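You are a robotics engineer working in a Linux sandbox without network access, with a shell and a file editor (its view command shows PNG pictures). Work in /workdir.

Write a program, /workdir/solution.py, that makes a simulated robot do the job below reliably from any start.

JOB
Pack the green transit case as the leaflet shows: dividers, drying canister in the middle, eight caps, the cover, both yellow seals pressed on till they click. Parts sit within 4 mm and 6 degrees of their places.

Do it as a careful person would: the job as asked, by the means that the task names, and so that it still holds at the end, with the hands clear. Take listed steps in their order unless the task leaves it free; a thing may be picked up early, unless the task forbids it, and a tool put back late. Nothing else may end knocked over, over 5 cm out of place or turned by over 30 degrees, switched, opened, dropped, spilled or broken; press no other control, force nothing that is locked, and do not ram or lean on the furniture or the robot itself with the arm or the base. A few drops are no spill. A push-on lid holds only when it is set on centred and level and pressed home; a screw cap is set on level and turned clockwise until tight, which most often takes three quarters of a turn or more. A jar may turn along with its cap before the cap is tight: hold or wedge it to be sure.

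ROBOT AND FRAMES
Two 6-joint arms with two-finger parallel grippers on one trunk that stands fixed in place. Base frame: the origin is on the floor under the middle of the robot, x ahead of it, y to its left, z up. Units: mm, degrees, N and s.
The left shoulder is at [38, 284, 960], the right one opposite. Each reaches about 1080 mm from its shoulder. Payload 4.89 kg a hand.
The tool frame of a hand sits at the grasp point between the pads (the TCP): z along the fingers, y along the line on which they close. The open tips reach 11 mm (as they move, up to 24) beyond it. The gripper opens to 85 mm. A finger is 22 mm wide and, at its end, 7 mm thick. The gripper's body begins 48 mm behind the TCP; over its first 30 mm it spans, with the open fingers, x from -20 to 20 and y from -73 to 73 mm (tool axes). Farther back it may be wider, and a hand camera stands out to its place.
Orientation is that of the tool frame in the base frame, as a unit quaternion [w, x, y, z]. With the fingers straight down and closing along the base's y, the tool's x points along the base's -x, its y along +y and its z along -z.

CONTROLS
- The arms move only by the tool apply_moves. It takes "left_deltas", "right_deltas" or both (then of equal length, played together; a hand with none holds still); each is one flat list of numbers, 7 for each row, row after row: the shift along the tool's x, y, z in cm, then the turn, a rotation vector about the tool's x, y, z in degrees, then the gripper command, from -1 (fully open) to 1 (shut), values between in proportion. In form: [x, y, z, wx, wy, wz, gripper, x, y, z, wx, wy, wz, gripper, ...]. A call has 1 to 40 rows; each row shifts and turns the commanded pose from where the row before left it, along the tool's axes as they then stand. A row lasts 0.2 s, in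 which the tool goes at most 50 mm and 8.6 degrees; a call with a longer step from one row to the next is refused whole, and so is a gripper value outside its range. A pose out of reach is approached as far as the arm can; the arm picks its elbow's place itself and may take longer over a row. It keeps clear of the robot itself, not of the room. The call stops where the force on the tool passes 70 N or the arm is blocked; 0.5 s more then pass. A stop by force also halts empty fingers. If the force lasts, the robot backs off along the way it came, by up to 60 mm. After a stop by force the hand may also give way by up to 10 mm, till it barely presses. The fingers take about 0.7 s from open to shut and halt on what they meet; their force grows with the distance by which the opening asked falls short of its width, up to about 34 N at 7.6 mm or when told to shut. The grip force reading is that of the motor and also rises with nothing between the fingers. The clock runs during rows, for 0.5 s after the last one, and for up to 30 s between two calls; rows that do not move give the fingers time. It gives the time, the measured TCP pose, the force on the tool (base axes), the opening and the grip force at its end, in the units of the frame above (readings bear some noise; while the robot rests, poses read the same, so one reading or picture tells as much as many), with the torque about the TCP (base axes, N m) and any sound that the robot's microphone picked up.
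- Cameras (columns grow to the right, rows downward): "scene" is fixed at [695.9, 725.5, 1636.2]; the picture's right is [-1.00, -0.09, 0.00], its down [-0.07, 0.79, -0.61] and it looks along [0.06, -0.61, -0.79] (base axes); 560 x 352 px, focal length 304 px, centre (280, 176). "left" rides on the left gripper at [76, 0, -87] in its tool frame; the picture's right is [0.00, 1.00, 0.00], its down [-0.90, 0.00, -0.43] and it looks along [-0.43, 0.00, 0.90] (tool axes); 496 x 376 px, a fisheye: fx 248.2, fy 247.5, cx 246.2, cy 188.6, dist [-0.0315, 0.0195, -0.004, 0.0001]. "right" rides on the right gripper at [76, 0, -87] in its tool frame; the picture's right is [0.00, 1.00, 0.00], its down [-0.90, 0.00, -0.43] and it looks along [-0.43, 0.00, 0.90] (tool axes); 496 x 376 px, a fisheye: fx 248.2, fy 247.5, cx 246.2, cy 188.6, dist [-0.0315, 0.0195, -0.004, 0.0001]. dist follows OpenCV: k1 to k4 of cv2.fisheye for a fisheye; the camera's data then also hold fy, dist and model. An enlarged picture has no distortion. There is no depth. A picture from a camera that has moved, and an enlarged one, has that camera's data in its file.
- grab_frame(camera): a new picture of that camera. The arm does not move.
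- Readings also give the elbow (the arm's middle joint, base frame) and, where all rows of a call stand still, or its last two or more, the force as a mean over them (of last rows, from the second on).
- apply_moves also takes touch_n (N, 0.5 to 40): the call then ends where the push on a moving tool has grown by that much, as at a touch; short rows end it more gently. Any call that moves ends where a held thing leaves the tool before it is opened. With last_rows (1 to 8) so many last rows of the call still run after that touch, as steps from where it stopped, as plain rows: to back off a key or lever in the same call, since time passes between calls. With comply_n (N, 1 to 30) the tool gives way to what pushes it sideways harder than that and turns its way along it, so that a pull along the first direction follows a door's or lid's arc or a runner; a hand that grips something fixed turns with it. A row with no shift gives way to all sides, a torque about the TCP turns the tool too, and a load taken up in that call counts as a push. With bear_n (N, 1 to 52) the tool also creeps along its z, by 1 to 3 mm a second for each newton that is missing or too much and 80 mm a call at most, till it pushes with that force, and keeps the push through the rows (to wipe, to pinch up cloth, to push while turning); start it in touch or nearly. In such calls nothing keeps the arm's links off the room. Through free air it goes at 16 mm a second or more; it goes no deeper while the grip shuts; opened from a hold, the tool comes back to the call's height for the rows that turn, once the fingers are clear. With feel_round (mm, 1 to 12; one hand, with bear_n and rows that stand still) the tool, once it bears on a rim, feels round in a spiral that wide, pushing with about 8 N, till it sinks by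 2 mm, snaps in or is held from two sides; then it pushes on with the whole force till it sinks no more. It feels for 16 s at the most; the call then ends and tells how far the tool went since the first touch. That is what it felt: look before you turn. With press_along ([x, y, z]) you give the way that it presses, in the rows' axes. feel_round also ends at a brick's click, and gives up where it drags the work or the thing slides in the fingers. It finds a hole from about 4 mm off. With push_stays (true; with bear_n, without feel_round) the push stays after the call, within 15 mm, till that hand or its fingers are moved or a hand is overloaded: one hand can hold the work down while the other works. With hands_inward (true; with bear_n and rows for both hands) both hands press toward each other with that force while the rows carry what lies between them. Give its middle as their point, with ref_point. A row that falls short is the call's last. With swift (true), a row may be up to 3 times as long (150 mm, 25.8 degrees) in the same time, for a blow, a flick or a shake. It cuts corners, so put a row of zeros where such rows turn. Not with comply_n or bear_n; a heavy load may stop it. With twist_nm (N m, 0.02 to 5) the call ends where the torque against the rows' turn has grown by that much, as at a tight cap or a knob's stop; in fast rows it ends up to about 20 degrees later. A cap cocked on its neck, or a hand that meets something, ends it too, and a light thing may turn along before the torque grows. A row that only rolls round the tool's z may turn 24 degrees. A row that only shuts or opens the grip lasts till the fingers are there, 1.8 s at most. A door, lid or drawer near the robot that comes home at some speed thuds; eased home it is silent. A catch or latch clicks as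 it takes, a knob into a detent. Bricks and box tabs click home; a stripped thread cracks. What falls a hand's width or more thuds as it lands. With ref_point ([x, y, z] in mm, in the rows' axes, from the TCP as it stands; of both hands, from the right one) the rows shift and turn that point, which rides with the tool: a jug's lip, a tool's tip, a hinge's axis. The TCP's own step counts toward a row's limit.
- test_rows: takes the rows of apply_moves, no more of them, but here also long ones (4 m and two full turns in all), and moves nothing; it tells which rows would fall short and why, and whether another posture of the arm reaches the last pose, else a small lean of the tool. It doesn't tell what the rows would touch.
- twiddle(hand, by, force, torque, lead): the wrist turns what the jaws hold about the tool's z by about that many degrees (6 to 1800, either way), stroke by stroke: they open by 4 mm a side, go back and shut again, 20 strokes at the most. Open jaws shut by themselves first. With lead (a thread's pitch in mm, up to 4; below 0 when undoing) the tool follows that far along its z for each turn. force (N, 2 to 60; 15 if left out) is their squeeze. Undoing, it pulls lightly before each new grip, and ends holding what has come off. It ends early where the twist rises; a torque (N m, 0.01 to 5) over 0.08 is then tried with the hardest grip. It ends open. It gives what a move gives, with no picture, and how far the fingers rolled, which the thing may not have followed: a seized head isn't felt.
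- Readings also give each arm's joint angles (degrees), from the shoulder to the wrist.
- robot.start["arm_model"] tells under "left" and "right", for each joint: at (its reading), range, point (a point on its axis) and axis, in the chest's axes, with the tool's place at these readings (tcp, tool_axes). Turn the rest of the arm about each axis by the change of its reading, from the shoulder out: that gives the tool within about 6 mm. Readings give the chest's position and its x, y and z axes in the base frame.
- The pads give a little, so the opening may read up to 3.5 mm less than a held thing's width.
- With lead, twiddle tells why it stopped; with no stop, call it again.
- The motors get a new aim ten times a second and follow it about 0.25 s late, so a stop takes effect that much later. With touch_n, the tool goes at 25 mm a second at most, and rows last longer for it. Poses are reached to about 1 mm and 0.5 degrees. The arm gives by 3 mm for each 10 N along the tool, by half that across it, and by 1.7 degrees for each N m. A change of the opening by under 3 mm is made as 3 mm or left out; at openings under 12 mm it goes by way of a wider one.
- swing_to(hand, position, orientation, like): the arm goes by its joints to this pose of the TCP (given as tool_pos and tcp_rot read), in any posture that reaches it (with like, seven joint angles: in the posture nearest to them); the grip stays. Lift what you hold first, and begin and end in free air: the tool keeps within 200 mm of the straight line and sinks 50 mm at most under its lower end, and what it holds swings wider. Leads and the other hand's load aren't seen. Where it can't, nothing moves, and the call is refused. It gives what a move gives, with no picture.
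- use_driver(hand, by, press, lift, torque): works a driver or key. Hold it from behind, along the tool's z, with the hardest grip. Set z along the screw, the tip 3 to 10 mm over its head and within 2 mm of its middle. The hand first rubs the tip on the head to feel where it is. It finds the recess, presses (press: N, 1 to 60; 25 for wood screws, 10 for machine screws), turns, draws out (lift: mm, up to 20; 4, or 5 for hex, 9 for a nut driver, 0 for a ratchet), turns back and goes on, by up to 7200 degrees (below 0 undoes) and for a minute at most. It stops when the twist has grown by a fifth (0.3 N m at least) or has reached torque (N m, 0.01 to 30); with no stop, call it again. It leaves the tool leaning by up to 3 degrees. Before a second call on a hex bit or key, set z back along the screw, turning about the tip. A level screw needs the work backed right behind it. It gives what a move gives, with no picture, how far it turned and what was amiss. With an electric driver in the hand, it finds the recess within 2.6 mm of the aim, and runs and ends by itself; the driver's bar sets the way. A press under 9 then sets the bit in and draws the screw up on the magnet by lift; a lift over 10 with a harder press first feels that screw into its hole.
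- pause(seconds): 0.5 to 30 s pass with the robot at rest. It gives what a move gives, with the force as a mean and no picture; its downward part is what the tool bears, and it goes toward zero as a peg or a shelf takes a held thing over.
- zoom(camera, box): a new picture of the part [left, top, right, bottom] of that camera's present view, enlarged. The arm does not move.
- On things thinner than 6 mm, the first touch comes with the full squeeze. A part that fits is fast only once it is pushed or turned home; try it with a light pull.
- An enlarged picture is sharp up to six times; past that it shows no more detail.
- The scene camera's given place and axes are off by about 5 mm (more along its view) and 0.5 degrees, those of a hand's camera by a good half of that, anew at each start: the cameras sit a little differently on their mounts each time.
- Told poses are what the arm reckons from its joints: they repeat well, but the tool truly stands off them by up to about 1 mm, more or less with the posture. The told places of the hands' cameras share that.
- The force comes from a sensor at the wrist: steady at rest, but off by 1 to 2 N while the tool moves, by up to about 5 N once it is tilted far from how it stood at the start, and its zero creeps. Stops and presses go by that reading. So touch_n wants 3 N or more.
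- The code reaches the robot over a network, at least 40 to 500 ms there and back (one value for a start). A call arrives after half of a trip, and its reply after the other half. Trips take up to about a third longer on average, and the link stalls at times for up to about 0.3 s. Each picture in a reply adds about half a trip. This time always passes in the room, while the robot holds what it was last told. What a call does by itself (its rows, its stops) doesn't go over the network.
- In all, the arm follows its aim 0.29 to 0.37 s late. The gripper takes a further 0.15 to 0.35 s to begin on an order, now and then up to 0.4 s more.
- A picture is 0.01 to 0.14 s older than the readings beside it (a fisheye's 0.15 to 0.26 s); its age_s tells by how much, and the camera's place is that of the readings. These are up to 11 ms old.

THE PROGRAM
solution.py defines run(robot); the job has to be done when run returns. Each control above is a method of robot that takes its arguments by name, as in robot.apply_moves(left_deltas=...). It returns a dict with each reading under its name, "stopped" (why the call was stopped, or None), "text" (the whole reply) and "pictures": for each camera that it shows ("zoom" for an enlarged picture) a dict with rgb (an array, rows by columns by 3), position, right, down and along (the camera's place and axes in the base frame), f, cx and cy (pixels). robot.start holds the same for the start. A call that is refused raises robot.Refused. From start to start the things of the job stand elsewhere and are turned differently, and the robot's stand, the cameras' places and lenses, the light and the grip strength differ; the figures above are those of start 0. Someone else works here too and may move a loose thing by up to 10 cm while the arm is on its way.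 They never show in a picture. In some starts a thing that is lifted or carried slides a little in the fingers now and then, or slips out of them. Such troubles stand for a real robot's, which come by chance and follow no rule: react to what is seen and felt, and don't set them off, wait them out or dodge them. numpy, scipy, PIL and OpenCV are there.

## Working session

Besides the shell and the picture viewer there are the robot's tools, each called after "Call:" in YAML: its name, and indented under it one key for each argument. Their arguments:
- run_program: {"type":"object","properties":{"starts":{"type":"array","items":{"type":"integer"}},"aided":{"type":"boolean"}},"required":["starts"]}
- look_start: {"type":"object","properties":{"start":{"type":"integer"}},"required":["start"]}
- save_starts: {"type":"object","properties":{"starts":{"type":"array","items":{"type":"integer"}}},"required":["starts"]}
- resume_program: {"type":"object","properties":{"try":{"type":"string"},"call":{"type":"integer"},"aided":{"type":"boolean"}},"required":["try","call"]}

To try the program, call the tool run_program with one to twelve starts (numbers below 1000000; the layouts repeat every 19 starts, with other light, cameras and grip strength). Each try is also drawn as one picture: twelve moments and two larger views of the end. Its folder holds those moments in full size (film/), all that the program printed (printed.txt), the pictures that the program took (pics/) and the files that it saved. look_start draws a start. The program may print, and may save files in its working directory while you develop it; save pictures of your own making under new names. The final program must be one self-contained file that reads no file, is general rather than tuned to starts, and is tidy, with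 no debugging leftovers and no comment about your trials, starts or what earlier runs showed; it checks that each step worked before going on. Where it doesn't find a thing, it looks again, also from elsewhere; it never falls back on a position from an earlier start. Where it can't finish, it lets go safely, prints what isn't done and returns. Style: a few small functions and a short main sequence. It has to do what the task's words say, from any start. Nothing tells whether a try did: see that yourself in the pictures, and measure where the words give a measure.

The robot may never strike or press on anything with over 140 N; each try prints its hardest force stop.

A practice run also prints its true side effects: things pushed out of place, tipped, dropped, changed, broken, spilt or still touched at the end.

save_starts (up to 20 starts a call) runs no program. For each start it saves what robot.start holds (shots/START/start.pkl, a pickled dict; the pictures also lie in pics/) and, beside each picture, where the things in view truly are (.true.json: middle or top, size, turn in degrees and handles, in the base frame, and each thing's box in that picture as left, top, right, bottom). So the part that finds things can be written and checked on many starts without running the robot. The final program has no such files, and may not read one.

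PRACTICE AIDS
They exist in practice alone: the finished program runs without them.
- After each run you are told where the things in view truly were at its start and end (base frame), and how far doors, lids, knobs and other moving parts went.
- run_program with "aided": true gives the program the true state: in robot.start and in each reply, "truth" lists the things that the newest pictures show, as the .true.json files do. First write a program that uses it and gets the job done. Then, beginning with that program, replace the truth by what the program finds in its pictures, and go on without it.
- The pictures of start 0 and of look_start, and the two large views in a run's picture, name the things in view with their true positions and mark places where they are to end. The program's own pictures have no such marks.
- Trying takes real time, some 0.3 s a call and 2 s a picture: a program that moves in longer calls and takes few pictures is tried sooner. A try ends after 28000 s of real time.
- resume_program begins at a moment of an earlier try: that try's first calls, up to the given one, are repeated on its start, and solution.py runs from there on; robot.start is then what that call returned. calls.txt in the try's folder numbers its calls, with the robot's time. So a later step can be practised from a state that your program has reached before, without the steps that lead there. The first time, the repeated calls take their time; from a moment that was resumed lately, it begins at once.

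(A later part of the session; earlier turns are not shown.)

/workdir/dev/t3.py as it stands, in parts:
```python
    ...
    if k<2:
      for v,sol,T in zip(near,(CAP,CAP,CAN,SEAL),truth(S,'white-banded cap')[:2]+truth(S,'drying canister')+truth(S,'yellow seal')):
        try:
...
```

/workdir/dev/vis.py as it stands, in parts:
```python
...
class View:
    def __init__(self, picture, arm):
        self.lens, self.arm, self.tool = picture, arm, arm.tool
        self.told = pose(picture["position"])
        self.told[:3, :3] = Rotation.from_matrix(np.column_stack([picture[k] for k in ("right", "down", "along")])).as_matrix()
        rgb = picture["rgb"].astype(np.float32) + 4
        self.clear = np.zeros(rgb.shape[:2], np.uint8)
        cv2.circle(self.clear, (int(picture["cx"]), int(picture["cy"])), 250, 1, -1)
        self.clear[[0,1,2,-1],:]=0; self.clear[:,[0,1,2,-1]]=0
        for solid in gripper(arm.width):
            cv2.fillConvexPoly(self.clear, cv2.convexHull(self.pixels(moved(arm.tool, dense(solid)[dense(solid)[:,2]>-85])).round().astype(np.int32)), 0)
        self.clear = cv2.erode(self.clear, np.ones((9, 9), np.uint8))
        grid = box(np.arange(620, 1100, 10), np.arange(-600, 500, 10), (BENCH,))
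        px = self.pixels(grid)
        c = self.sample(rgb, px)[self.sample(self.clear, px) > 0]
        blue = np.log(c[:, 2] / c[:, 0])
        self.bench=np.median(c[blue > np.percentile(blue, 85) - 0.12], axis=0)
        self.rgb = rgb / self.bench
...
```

View /workdir/dev/a.png

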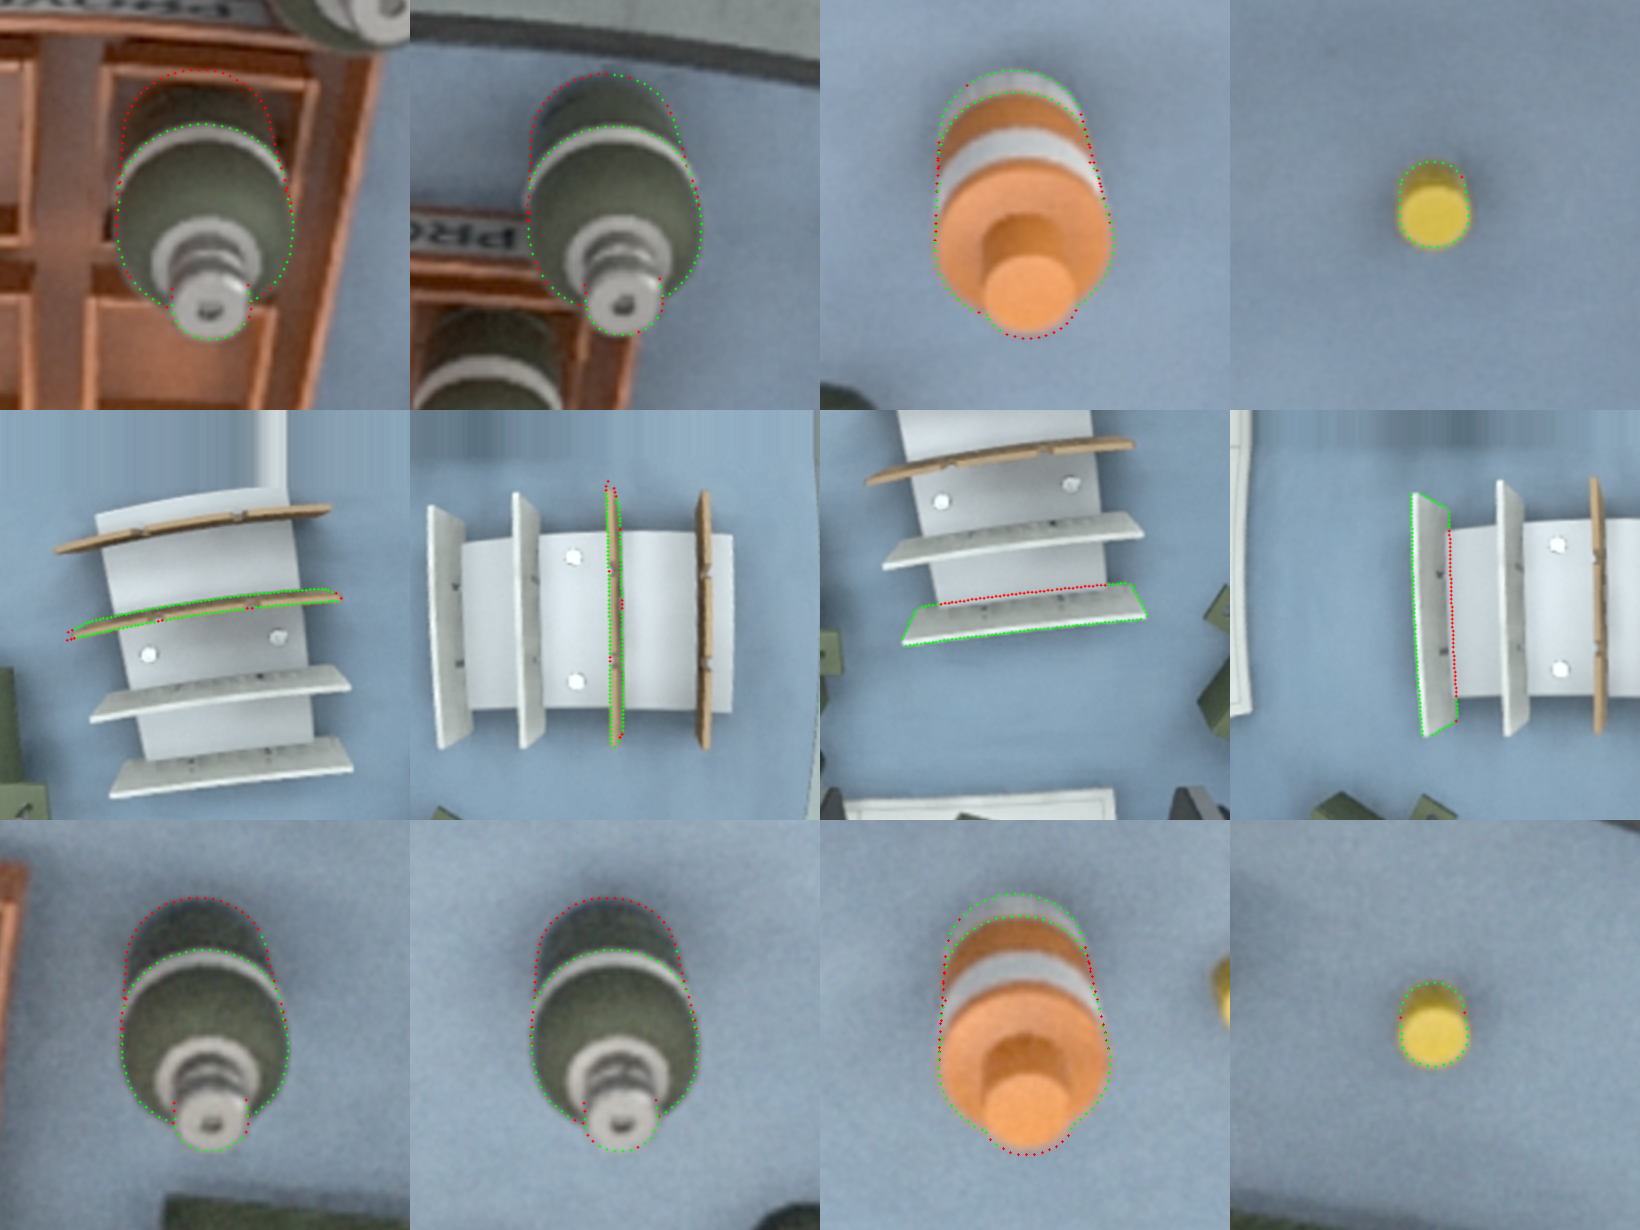

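```bash
cd /workdir/dev; cat > p1.py <<'E'
"""Pack the transit case: dividers, drying canister, eight caps, cover and two seals."""
from itertools import product

import cv2
import numpy as np
from scipy.spatial import ConvexHull
from scipy.spatial.transform import Rotation

BENCH = 740.0                               # height of the bench top
CARRY = BENCH + 98                          # hand and load stay above this on their way
AREA = (560, 1100, -640, 540)               # part of the bench that is searched: x from, to, y from, to
UP = np.array([0.0, 0.0, 1.0])
EYE = np.array([76.0, 0.0, -87.0])          # the hand camera in the tool frame


class Trouble(Exception):
    """A step did not work out as planned."""


# ---------------------------------------------------------------- geometry

def unit(v):
    return v / np.linalg.norm(v, axis=-1, keepdims=True)


def pose(position=(0, 0, 0), turn=(0, 0, 0)):
    """A 4 x 4 pose from a position and a rotation vector in degrees."""
    matrix = np.eye(4)
    matrix[:3, :3] = Rotation.from_rotvec(turn, degrees=True).as_matrix()
    matrix[:3, 3] = position
    return matrix


def raised(place, height):
    return pose(height * UP) @ place


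def moved(place, points):
    return points @ place[:3, :3].T + place[:3, 3]


def apart(a, b):
    return np.linalg.norm(a[:3, 3] - b[:3, 3])


def box(x, y, z):
    return np.array(list(product(x, y, z)), float)


def lathe(*profile):
    """Corners of a round body from (radius, height) pairs."""
    a = np.radians(np.arange(0, 360, 10))
    return np.vstack([np.column_stack([r * np.cos(a), r * np.sin(a), np.full(a.size, z)]) for r, z in profile])


class Solid:
    """A convex piece of one colour."""

    def __init__(self, colour, *corners):
        self.colour, self.corners = colour, np.vstack(corners)
        self.hull = ConvexHull(self.corners)
        self.faces = np.unique(self.hull.equations.round(4), axis=0)

    def distance(self, points):
        return (points @ self.faces[:, :3].T + self.faces[:, 3]).max(-1)

    def entry(self, eye, points):
        """Where the rays from the eye enter the solid: 1 is at the point, inf is a miss."""
        slope = (points - eye) @ self.faces[:, :3].T
        t = -(self.faces[:, :3] @ eye + self.faces[:, 3] + 0.15) / np.where(slope == 0, 1e-9, slope)
        first, last = np.where(slope < 0, t, 0).max(1), np.where(slope >= 0, t, np.inf).min(1)
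        return np.where(first < last, first, np.inf)

    def surface(self, count):
        """Points spread over the surface, with their normals."""
        random = np.random.default_rng(0)
        a, b, c = self.corners[self.hull.simplices].transpose(1, 0, 2)
        area = np.linalg.norm(np.cross(b - a, c - a), axis=1)
        i = np.searchsorted(np.cumsum(area) / area.sum(), (np.arange(count) + 0.5) / count)
        w = random.dirichlet([1, 1, 1], count)
        return w[:, :1] * a[i] + w[:, 1:2] * b[i] + w[:, 2:] * c[i], self.hull.equations[i, :3]

    def edges(self, count):
        """Points spread along the edges, each with a normal between those of the two faces."""
        random = np.random.default_rng(0)
        face, side = np.indices(self.hull.neighbors.shape).reshape(2, -1)
        n, m = self.hull.equations[face, :3], self.hull.equations[self.hull.neighbors[face, side], :3]
        a, b = (self.corners[self.hull.simplices[face, (side + k) % 3]] for k in (1, 2))
        weight = np.linalg.norm(b - a, axis=1) * np.linalg.norm(n - m, axis=1)
        i = np.searchsorted(np.cumsum(weight) / weight.sum(), (np.arange(count) + 0.5) / count)
        s, t = random.random((2, count, 1))
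        return a[i] * s + b[i] * (1 - s), unit(n[i] * t + m[i] * (1 - t))


def fingers(width):
    """Pads, links and palm of the gripper in the tool frame."""
    y, z = width / 2, np.interp(width, [20, 42, 65, 85], [24, 22.1, 18, 11])
    pad = [box((-11, 11), (y, y + 7), (z,)), box((-11, 11), (y, y + 13), (z - 38,))]
    link = [box((-14, 14), (y, y + 27), (z - 36,)), box((-20, 20), (min(y, 12), min(y + 52, 73)), (-52, -78))]
    both = [Solid("black", *(c * [1, side, 1] for c in piece)) for piece in (pad, link) for side in (1, -1)]
    return both + [Solid("black", box((-20, 20), (-40, 40), (-48, -78)))]


def hand_points(width):
    """Points all over the hand, its camera and the wrist, in the tool frame."""
    camera = Solid("black", moved(pose(EYE, (0, -25, 0)), box((-24, 24), (-24, 24), (-30, 3))))
    wrist = Solid("black", lathe((40, -72), (66, -105), (66, -290)))
    return np.vstack([p for s in [*fingers(width), camera, wrist] for p in (s.edges(70)[0], s.surface(40)[0])])


# ---------------------------------------------------------------- the parts

class Kind:
    """Shape of a part, standing on its origin, and how it is gripped.

    turns: the turns about its upright axis that leave it the same.
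    grip: the width between the pads and the height down to which they may reach.
    mouth: how far above its seat the part first meets the case.
    """

    def __init__(self, name, solids, turns, grip=None, mouth=None, bulk=None):
        self.name, self.solids, self.turns, self.grip, self.mouth = name, solids, turns, grip, mouth
        self.bulk = bulk or solids
        self.round = len(turns) > 2
        self.corners = np.vstack([s.corners for s in solids])
        self.middle = (self.corners.min(0) + self.corners.max(0)) / 2
        self.skin = {colour: self.spread([s for s in solids if s.colour == colour], Solid.surface, 90, 1)
                     for colour in {s.colour for s in solids}}
        self.halo = self.spread(solids, Solid.edges, 400, 6)

    def spread(self, solids, sampler, count, gap):
        """Points with normals on those solids that lie clear of the rest of the part."""
        total = sum(s.hull.area for s in solids)
        points, normals = map(np.vstack, zip(*(sampler(s, int(count * s.hull.area / total) + 8) for s in solids)))
        keep = np.min([s.distance(points + gap * normals) for s in self.solids], axis=0) > 0.6 * gap
        order = np.random.default_rng(0).permutation(np.flatnonzero(keep))
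        return (points + (gap - 1) * normals)[order], normals[order]


def divider(colour, mouth):
    ends = box((-65.5, 65.5), (-1.5, 1.5), (0, 43.5)), box((-63.5, 63.5), (-1.5, 1.5), (46,))
    return Kind(colour + " divider", [Solid(colour, *ends)], HALF_TURNS, (3, 26), mouth)


HALF_TURNS, ANY_TURN = (0, 180), range(0, 360, 15)
LUGS = [Solid("green", box((69 * s, 104.5 * s), (-13.9, 13.9), (48.2, 52))) for s in (1, -1)]
WALLS = [Solid("green", moved(pose(turn=a * UP), box((66.5, 70.5), (-70.5, 70.5), (0, 52)))) for a in (0, 90, 180, 270)]
PINS = [Solid("white", lathe((3, 52), (3, 71)) + [95 * s, 0, 0]) for s in (1, -1)]
CASE = Kind("case", [Solid("green", box((-69.9, 69.9), (-69.9, 69.9), (0, 52.1))), *LUGS], HALF_TURNS,
            bulk=WALLS + LUGS + PINS)
COVER = Kind("cover", [Solid("green", box((-70.1, 70.1), (-70.1, 70.1), (0, 36.1))),
                       Solid("black", box((-34.6, 34.6), (-7.8, 7.8), (36.1, 58.8))),
                       *(Solid("green", box((69 * s, 104.7 * s), (-14.1, 14.1), (0, 2.6))) for s in (1, -1))],
             HALF_TURNS, (16, 41), 19)
BROWN, WHITE = divider("brown", 48), divider("white", 48)
CANISTER = Kind("canister", [Solid("white", lathe((18, 0), (18, 15))), Solid("orange", lathe((18, 15), (18, 37))),
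                             Solid("white", lathe((18, 37), (18, 52))), Solid("orange", lathe((18, 52), (18, 57.5))),
                             Solid("orange", lathe((8.6, 57.5), (8.6, 74), (7.6, 75.5)))], ANY_TURN, (17.5, 61), 48)
CAP = Kind("cap", [Solid("green", lathe((17.3, 0), (18, 0.7), (18, 35))), Solid("white", lathe((18.3, 35), (18.3, 42.5))),
                   Solid("green", lathe((18, 42.5), (18, 48), (17.1, 53.5), (13.9, 59), (10, 61.8))),
                   Solid("white", lathe((7.1, 61.8), (7.1, 76.5), (6.2, 77.5)))], ANY_TURN, (14.5, 65), 48)
SEAL = Kind("seal", [Solid("yellow", lathe((8.1, 0), (8.1, 16), (6, 18)))], ANY_TURN, (16.5, 4), 16)

# The leaflet's steps: which part goes where, in the frame of the case (x runs along its lugs).
LEAFLET = ([(BROWN, pose((0, y, 4))) for y in (22.5, -22.5)]
           + [(WHITE, pose((x, 0, 4), 90 * UP)) for x in (22.5, -22.5)]
           + [(CANISTER, pose((0, 0, 4)))]
           + [(CAP, pose((x, y, 4))) for x, y in product((45, 0, -45), repeat=2) if x or y]
           + [(COVER, pose((0, 0, 52)))]
           + [(SEAL, pose((x, 0, 55))) for x in (95, -95)])


class Thing:
    def __init__(self, kind, place):
        self.kind, self.place = kind, place

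    def distance(self, points):
        local = moved(np.linalg.inv(self.place), points)
        return np.min([s.distance(local) for s in self.kind.bulk], axis=0)

    def middle(self):
        return moved(self.place, self.kind.middle)


# ---------------------------------------------------------------- seeing

# Shades of each colour against that of the bench: log(red / green), log(blue / green), brightness.
PALETTE = {"bench": [(0, 0, 1.0), (0, 0, 0.55)],
           "green": [(0.1, -0.42, 0.7), (0.08, -0.55, 0.33), (0.07, -0.3, 0.3), (0.12, -0.35, 0.52), (0.02, -0.2, 0.24)],
           "white": [(0.19, -0.18, 1.35), (0.19, -0.18, 0.8)],
           "black": [(0.18, -0.13, 0.33), (0.18, -0.13, 0.15)],
           "orange": [(0.62, -0.72, 1.1), (0.8, -0.75, 0.55), (0.95, -0.9, 0.3)],
           "brown": [(0.45, -0.5, 1.0), (0.48, -0.55, 0.5)],
           "yellow": [(0.35, -1.05, 1.4), (0.35, -1.3, 0.9)]}


def colour_maps(rgb):
    """For each colour of the palette, how likely each pixel is to have it."""
    red, green, blue = np.log(rgb).transpose(2, 0, 1)
    cost = np.array([np.min([((red - green - r) / 0.06) ** 2 + ((blue - green - b) / 0.08) ** 2
                             + ((green - np.log(g)) / 0.25) ** 2 for r, b, g in shades], axis=0)
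                     for shades in PALETTE.values()], np.float32)
    chance = np.exp(-0.5 * (cost - cost.min(0)))
    return dict(zip(PALETTE, chance / chance.sum(0)))


def sample(image, pixels):
    flat = pixels.reshape(-1, 2).astype(np.float32)
    grid = np.resize(flat, (len(flat) // 2000 + 1, 2000, 2))
    values = cv2.remap(image, grid, None, cv2.INTER_LINEAR).reshape(-1, *image.shape[2:])
    return values[:len(flat)].reshape(*pixels.shape[:-1], *image.shape[2:])


class View:
    """A picture of a hand camera, with its colours sorted and the hand itself masked out."""

    def __init__(self, picture, arm):
        self.lens, self.arm = picture, arm
        axes = np.column_stack([picture[k] for k in ("right", "down", "along")])
        self.told = pose(picture["position"], Rotation.from_matrix(axes).as_rotvec(degrees=True))
        rgb = picture["rgb"].astype(np.float32) + 4
        self.clear = np.zeros(rgb.shape[:2], np.uint8)
        cv2.circle(self.clear, (int(picture["cx"]), int(picture["cy"])), 246, 1, -1)
        self.clear[:4] = self.clear[:, :4] = self.clear[:, -4:] = 0
        self.clear = self.without(fingers(arm.width), arm.tool)
        ground = self.pixels(box(range(*AREA[:2], 8), range(*AREA[2:], 8), (BENCH,)))
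        shades = sample(rgb, ground)[sample(self.clear, ground) > 0]
        blue = np.log(shades[:, 2] / shades[:, 0])
        self.rgb = rgb / np.median(shades[blue > np.percentile(blue, 85) - 0.12], axis=0)
        self.colours = colour_maps(self.rgb)

    def camera(self):
        return self.told @ self.arm.mount

    def pixels(self, points, camera=None):
        camera = self.camera() if camera is None else camera
        x, y, z = np.moveaxis((points - camera[:3, 3]) @ camera[:3, :3], -1, 0)
        radius = np.hypot(x, y) + 1e-9
        angle = np.arctan2(radius, z)
        scale = angle * np.polyval([*self.lens["dist"][::-1], 1], np.minimum(angle, 1.3) ** 2) / radius
        return np.stack([self.lens["f"] * scale * x + self.lens["cx"] - 0.5,
                         self.lens["fy"] * scale * y + self.lens["cy"] - 0.5], axis=-1)

    def without(self, solids, place):
        """The mask of usable pixels, less those that these solids cover."""
        covered = np.zeros_like(self.clear)
        for solid in solids:
            pixels = self.pixels(moved(place, solid.corners))
            cv2.fillConvexPoly(covered, cv2.convexHull(pixels.round().astype(np.int32)), 1)
        return self.clear * (1 - cv2.dilate(covered, np.ones((9, 9), np.uint8)))


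def likeness(kind, turned, positions, views, count=None):
    """How well the part, so turned, explains the pictures at each position (0 to 1)."""
    groups = [(*pair, [colour], False) for colour, pair in kind.skin.items()]
    if count is None:
        groups.append((*kind.halo, list(kind.skin)[:1] if len(kind.skin) == 1 else [kind.solids[-2].colour], True))
    score = np.ones(len(positions))
    for points, normals, colours, outside in groups:
        points = positions[:, None] + moved(turned, points[:count])
        normals = normals[:count] @ turned[:3, :3].T
        hits, seen = 0, 1.0 if count else 4.0
        for view in views:
            facing = (unit(view.camera()[:3, 3] - points) * normals).sum(-1)
            pixels = view.pixels(points)
            weight = sample(view.clear, pixels) * (abs(facing) < 0.15 if outside else np.maximum(facing, 0))
            match = sum(sample(view.colours[c], pixels) for c in colours)
            hits, seen = hits + (weight * (1 - match if outside else match)).sum(1), seen + weight.sum(1)
        score *= hits / seen
    return score ** (1 / len(groups))


def outline(kind, place, view, clear, reach):
    """Points on the part's visible edges: each with the pixel where the picture has that edge, the edge's
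    normal there and whether it was found."""
    camera = np.linalg.inv(place) @ view.camera()
    rows = [np.zeros((0, 8))]
    for solid in kind.solids:
        local = moved(np.linalg.inv(camera), solid.corners)
        if local[:, 2].min() < 5:
            continue
        ring = solid.corners[ConvexHull(local[:, :2] / local[:, 2:]).vertices]
        ring = np.vstack([ring, ring[:1]])
        run = np.r_[0, np.cumsum(np.linalg.norm(np.diff(view.pixels(ring, camera), axis=0), axis=1))]
        at = np.arange(0, run[-1], 2.0)
        points = np.array([[np.interp(at + d, run, c, period=run[-1]) for c in ring.T] for d in (-1.5, 0, 1.5)])
        before, pixels, after = view.pixels(points.transpose(0, 2, 1), camera)
        points = points[1].T
        entries = np.array([s.entry(camera[:3, 3], points) if s is not solid else at + 1e9 for s in kind.solids])
        behind = np.array([s.colour == solid.colour and s is not solid for s in kind.solids])[entries.argmin(0)]
        keep = (entries.min(0) > 1) & ~behind & (sample(clear, pixels) > 0)
        keep &= np.linalg.norm(before + after - 2 * pixels, axis=1) < 0.6
        normals = unit(after - before) @ [[0, -1], [1, 0]]
        rows.append(np.column_stack([points[keep], *find_edge(view, solid.colour, pixels[keep], normals[keep], reach)]))
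    return np.vstack(rows)


def find_edge(view, colour, pixels, normals, reach):
    """Search along each normal for the step at which the colour ends."""
    s = np.arange(-reach - 2, reach + 2.1, 0.5)
    line = pixels[:, None] + s[:, None] * normals[:, None]
    rgb, own = sample(view.rgb, line), sample(view.colours[colour], line)
    step = np.linalg.norm(rgb[:, 2:] - rgb[:, :-2], axis=2)
    left, middle, right = step[:, 2:-4], step[:, 3:-3], step[:, 4:-2]
    ends = own[:, :-8] * (1 - own[:, 8:])
    score = (middle >= np.maximum(left, right)) * (ends > 0.3) * ends * np.sqrt(middle) / (1 + (s[4:-4] / reach) ** 2)
    best = np.arange(len(pixels)), score.argmax(1)
    offset = (s[4:-4] + 0.25 * (right - left) / (2 * middle - left - right + 1e-9).clip(1e-9))[best]
    return pixels + offset.clip(-reach, reach)[:, None] * normals, normals, score[best] > 0.08


def fit(kind, place, views, slack, reaches=(8, 4, 2, 2), pivot=None, hiders=(), calibrate=None):
    """Lay the part's edges onto those in the pictures. Gives its place and the share of edges that agree.

    slack: how far it may shift (mm) and turn (degrees) along the axes of the pivot.
    calibrate: an arm whose camera mount is worked out along with the place.
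    """
    pivot = place if pivot is None else pivot
    slack = np.r_[slack, [3, 3, 3, 0.35, 0.35, 0.35] if calibrate else np.zeros(6)]
    scales = np.diag(slack)[slack > 0]
    masks = [np.min([v.clear, *(v.without(t.kind.solids, t.place) for t in hiders)], axis=0) for v in views]

    def solution(u):
        change = u @ scales
        return pivot @ pose(change[:3], change[3:6]) @ np.linalg.inv(pivot) @ place, pose(change[6:9], change[9:])

    def misfit(u):
        where, mount = solution(u)
        cameras = [v.told @ mount if calibrate else v.camera() for v in views]
        return np.concatenate([((v.pixels(moved(where, e[:, :3]), c) - e[:, 3:5]) * e[:, 5:7]).sum(1)
                               for v, c, e in zip(views, cameras, edges)])

    u = np.zeros(len(scales))
    for reach in reaches:
        edges = [outline(kind, solution(u)[0], v, mask, reach) for v, mask in zip(views, masks)]
        total = sum(map(len, edges))
        edges = [e[e[:, 7] > 0] for e in edges]
        for _ in range(4):
            r = misfit(u)
            jacobian = np.array([(misfit(u + 1e-3 * d) - r) / 1e-3 for d in np.eye(len(u))])
            weighted = jacobian / (1 + (4 * r / reach) ** 2)
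            u = u - np.linalg.solve(weighted @ jacobian.T + np.eye(len(u)), weighted @ r + u)
        if calibrate:
            calibrate.mount = solution(u)[1]
    return solution(u)[0], (abs(misfit(u)) < 1.2).sum() / (total + 5)


def standing(kind):
    """The ways in which the part may stand on the bench."""
    if kind.round:
        return [pose(z * UP) for z in ((0, 6) if kind is not SEAL else (0,))]
    return [pose((4 if kind in (BROWN, WHITE) else 0) * UP, a * UP) for a in range(0, 180, 6)]


def detect(kind, views, rests, area=AREA, most=1):
    """Search the area for the part. Gives (score, place) pairs, the best first."""
    step = 8 if kind in (CASE, COVER) else 4
    grid = box(np.arange(*area[:2], step), np.arange(*area[2:], step), (BENCH,))
    pixels = [v.pixels(grid + moved(rests[0], kind.middle)[2] * UP) for v in views]
    seen = sum(sample(v.clear, p) for v, p in zip(views, pixels))
    match = sum(sample(v.clear * v.colours[c], p) for v, p in zip(views, pixels) for c in kind.skin)
    grid = grid[match > 0.5 * seen]
    found = []
    for rest in rests if len(grid) else ():
        centred = pose(moved(rest, kind.middle) * [-1, -1, 0]) @ rest
        rough = likeness(kind, centred, grid, views, 24)
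        good = grid[np.argsort(-rough)[:max(min((rough > 0.3).sum(), 1500), 1)]]
        found += [(s, p, centred) for s, p in zip(likeness(kind, centred, good, views), good) if s > 0.3]
    best = []
    for score, position, rest in sorted(found, key=lambda f: -f[0]):
        if len(best) < most and all(np.linalg.norm(position - b[1]) > 30 for b in best):
            best.append((score, position, rest))
    return [(score, pose(position) @ rest) for score, position, rest in best]
E
cat > t4.py <<'E'
from p1 import *
import pickle,time,sys
np.set_printoptions(precision=2,suppress=True,linewidth=200)
class FakeArm: pass
def load(run):
    S=pickle.load(open(f'/workdir/runs/{run}/shots.pkl','rb')); arms={}
    for s in S:
        a=arms.setdefault(s['side'],FakeArm()); a.side=s['side']; a.mount=np.eye(4); a.tool=s['tool']; a.width=s['width']
        s['view']=View(s['pic'],a)
    return S,arms
def show(T): return np.r_[T[:3,3],Rotation.from_matrix(T[:3,:3]).as_euler('xyz',degrees=True)]
NAME={CASE:'transit case',COVER:'transit case cover',BROWN:'brown divider',WHITE:'white divider',CAP:'white-banded cap',CANISTER:'drying canister',SEAL:'yellow seal'}
def truth(th,name): return [pose([*t['centre'][:2],t['foot_top_z'][0]],[0,0,t['yaw']]) for t in th if t['name']==name]
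if __name__=='__main__':
  for run in ('006_start1','006_start4','006_start13'):
    S,arms=load(run); V=[s['view'] for s in S if s['tag']=='survey']
    for kind,n in((COVER,1),(CASE,1),(BROWN,2),(WHITE,2),(CANISTER,1),(CAP,8),(SEAL,2)):
        t=time.time(); R=detect(kind,V,standing(kind),most=n+2); tr=truth(S[0]['truth'],NAME[kind])
        print(kind.name,round(time.time()-t,1),' '.join('%.2f/%.2f(%d)'%(s,fit(kind,T,V,[5,5,0,0,0,0 if kind.round else 4],(6,3,2))[1],min(apart(T,x) for x in tr)) for s,T in R))
E
python t4.py
```

```text
cover 1.1 0.69/0.82(8) 0.52/0.29(43) 0.47/0.27(27)
case 6.4 0.90/0.66(6) 0.81/0.41(432) 0.76/0.26(38)
brown divider 6.4 0.66/0.46(433) 0.64/0.20(391) 0.64/0.19(400) 0.63/0.37(464)
white divider 15.3 0.78/0.43(172) 0.74/0.27(73) 0.71/0.10(19) 0.70/0.24(1)
canister 0.5 0.48/0.16(177) 0.39/0.20(166) 0.39/0.17(113)
cap 1.4 0.74/0.69(3) 0.70/0.56(3) 0.70/0.57(5) 0.67/0.62(4) 0.64/0.66(5) 0.63/0.12(190) 0.63/0.11(102) 0.63/0.10(103) 0.62/0.15(149) 0.60/0.71(15)
seal 0.0 0.68/0.49(4) 0.67/0.62(356)
cover 1.1 0.73/0.77(1) 0.56/0.30(33) 0.49/0.28(32)
case 6.3 0.87/0.61(4) 0.80/0.39(457) 0.73/0.21(455)
brown divider 8.9 0.67/0.61(13) 0.65/0.13(447) 0.64/0.29(411) 0.63/0.16(454)
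white divider 13.5 0.81/0.02(440) 0.80/0.02(472) 0.79/0.01(412) 0.78/0.13(503)
canister 0.4 0.66/0.57(3) 0.39/0.14(255) 0.37/0.10(334)
cap 0.5 0.67/0.47(2) 0.64/0.42(1) 0.63/0.55(2) 0.63/0.54(0) 0.63/0.57(3) 0.61/0.51(2) 0.60/0.59(2) 0.55/0.43(5)
seal 0.0 0.69/0.52(2) 0.60/0.67(412)
cover 1.2 0.59/0.71(3) 0.49/0.28(30) 0.44/0.08(35)
case 6.0 0.87/0.68(7) 0.77/0.31(341) 0.74/0.10(333)
brown divider 9.4 0.67/0.14(397) 0.66/0.14(404) 0.66/0.18(410) 0.64/0.19(384)
white divider 15.2 0.79/0.43(211) 0.76/0.32(72) 0.74/0.42(448) 0.74/0.42(298)
canister 0.4 0.38/0.18(274) 0.33/0.18(130)
cap 1.4 0.70/0.62(2) 0.69/0.63(1) 0.68/0.67(1) 0.67/0.57(4) 0.66/0.65(4) 0.63/0.16(131) 0.63/0.12(222) 0.62/0.14(243) 0.61/0.10(146) 0.61/0.46(4)
seal 0.1 0.66/0.85(3) 0.66/0.50(102)
```

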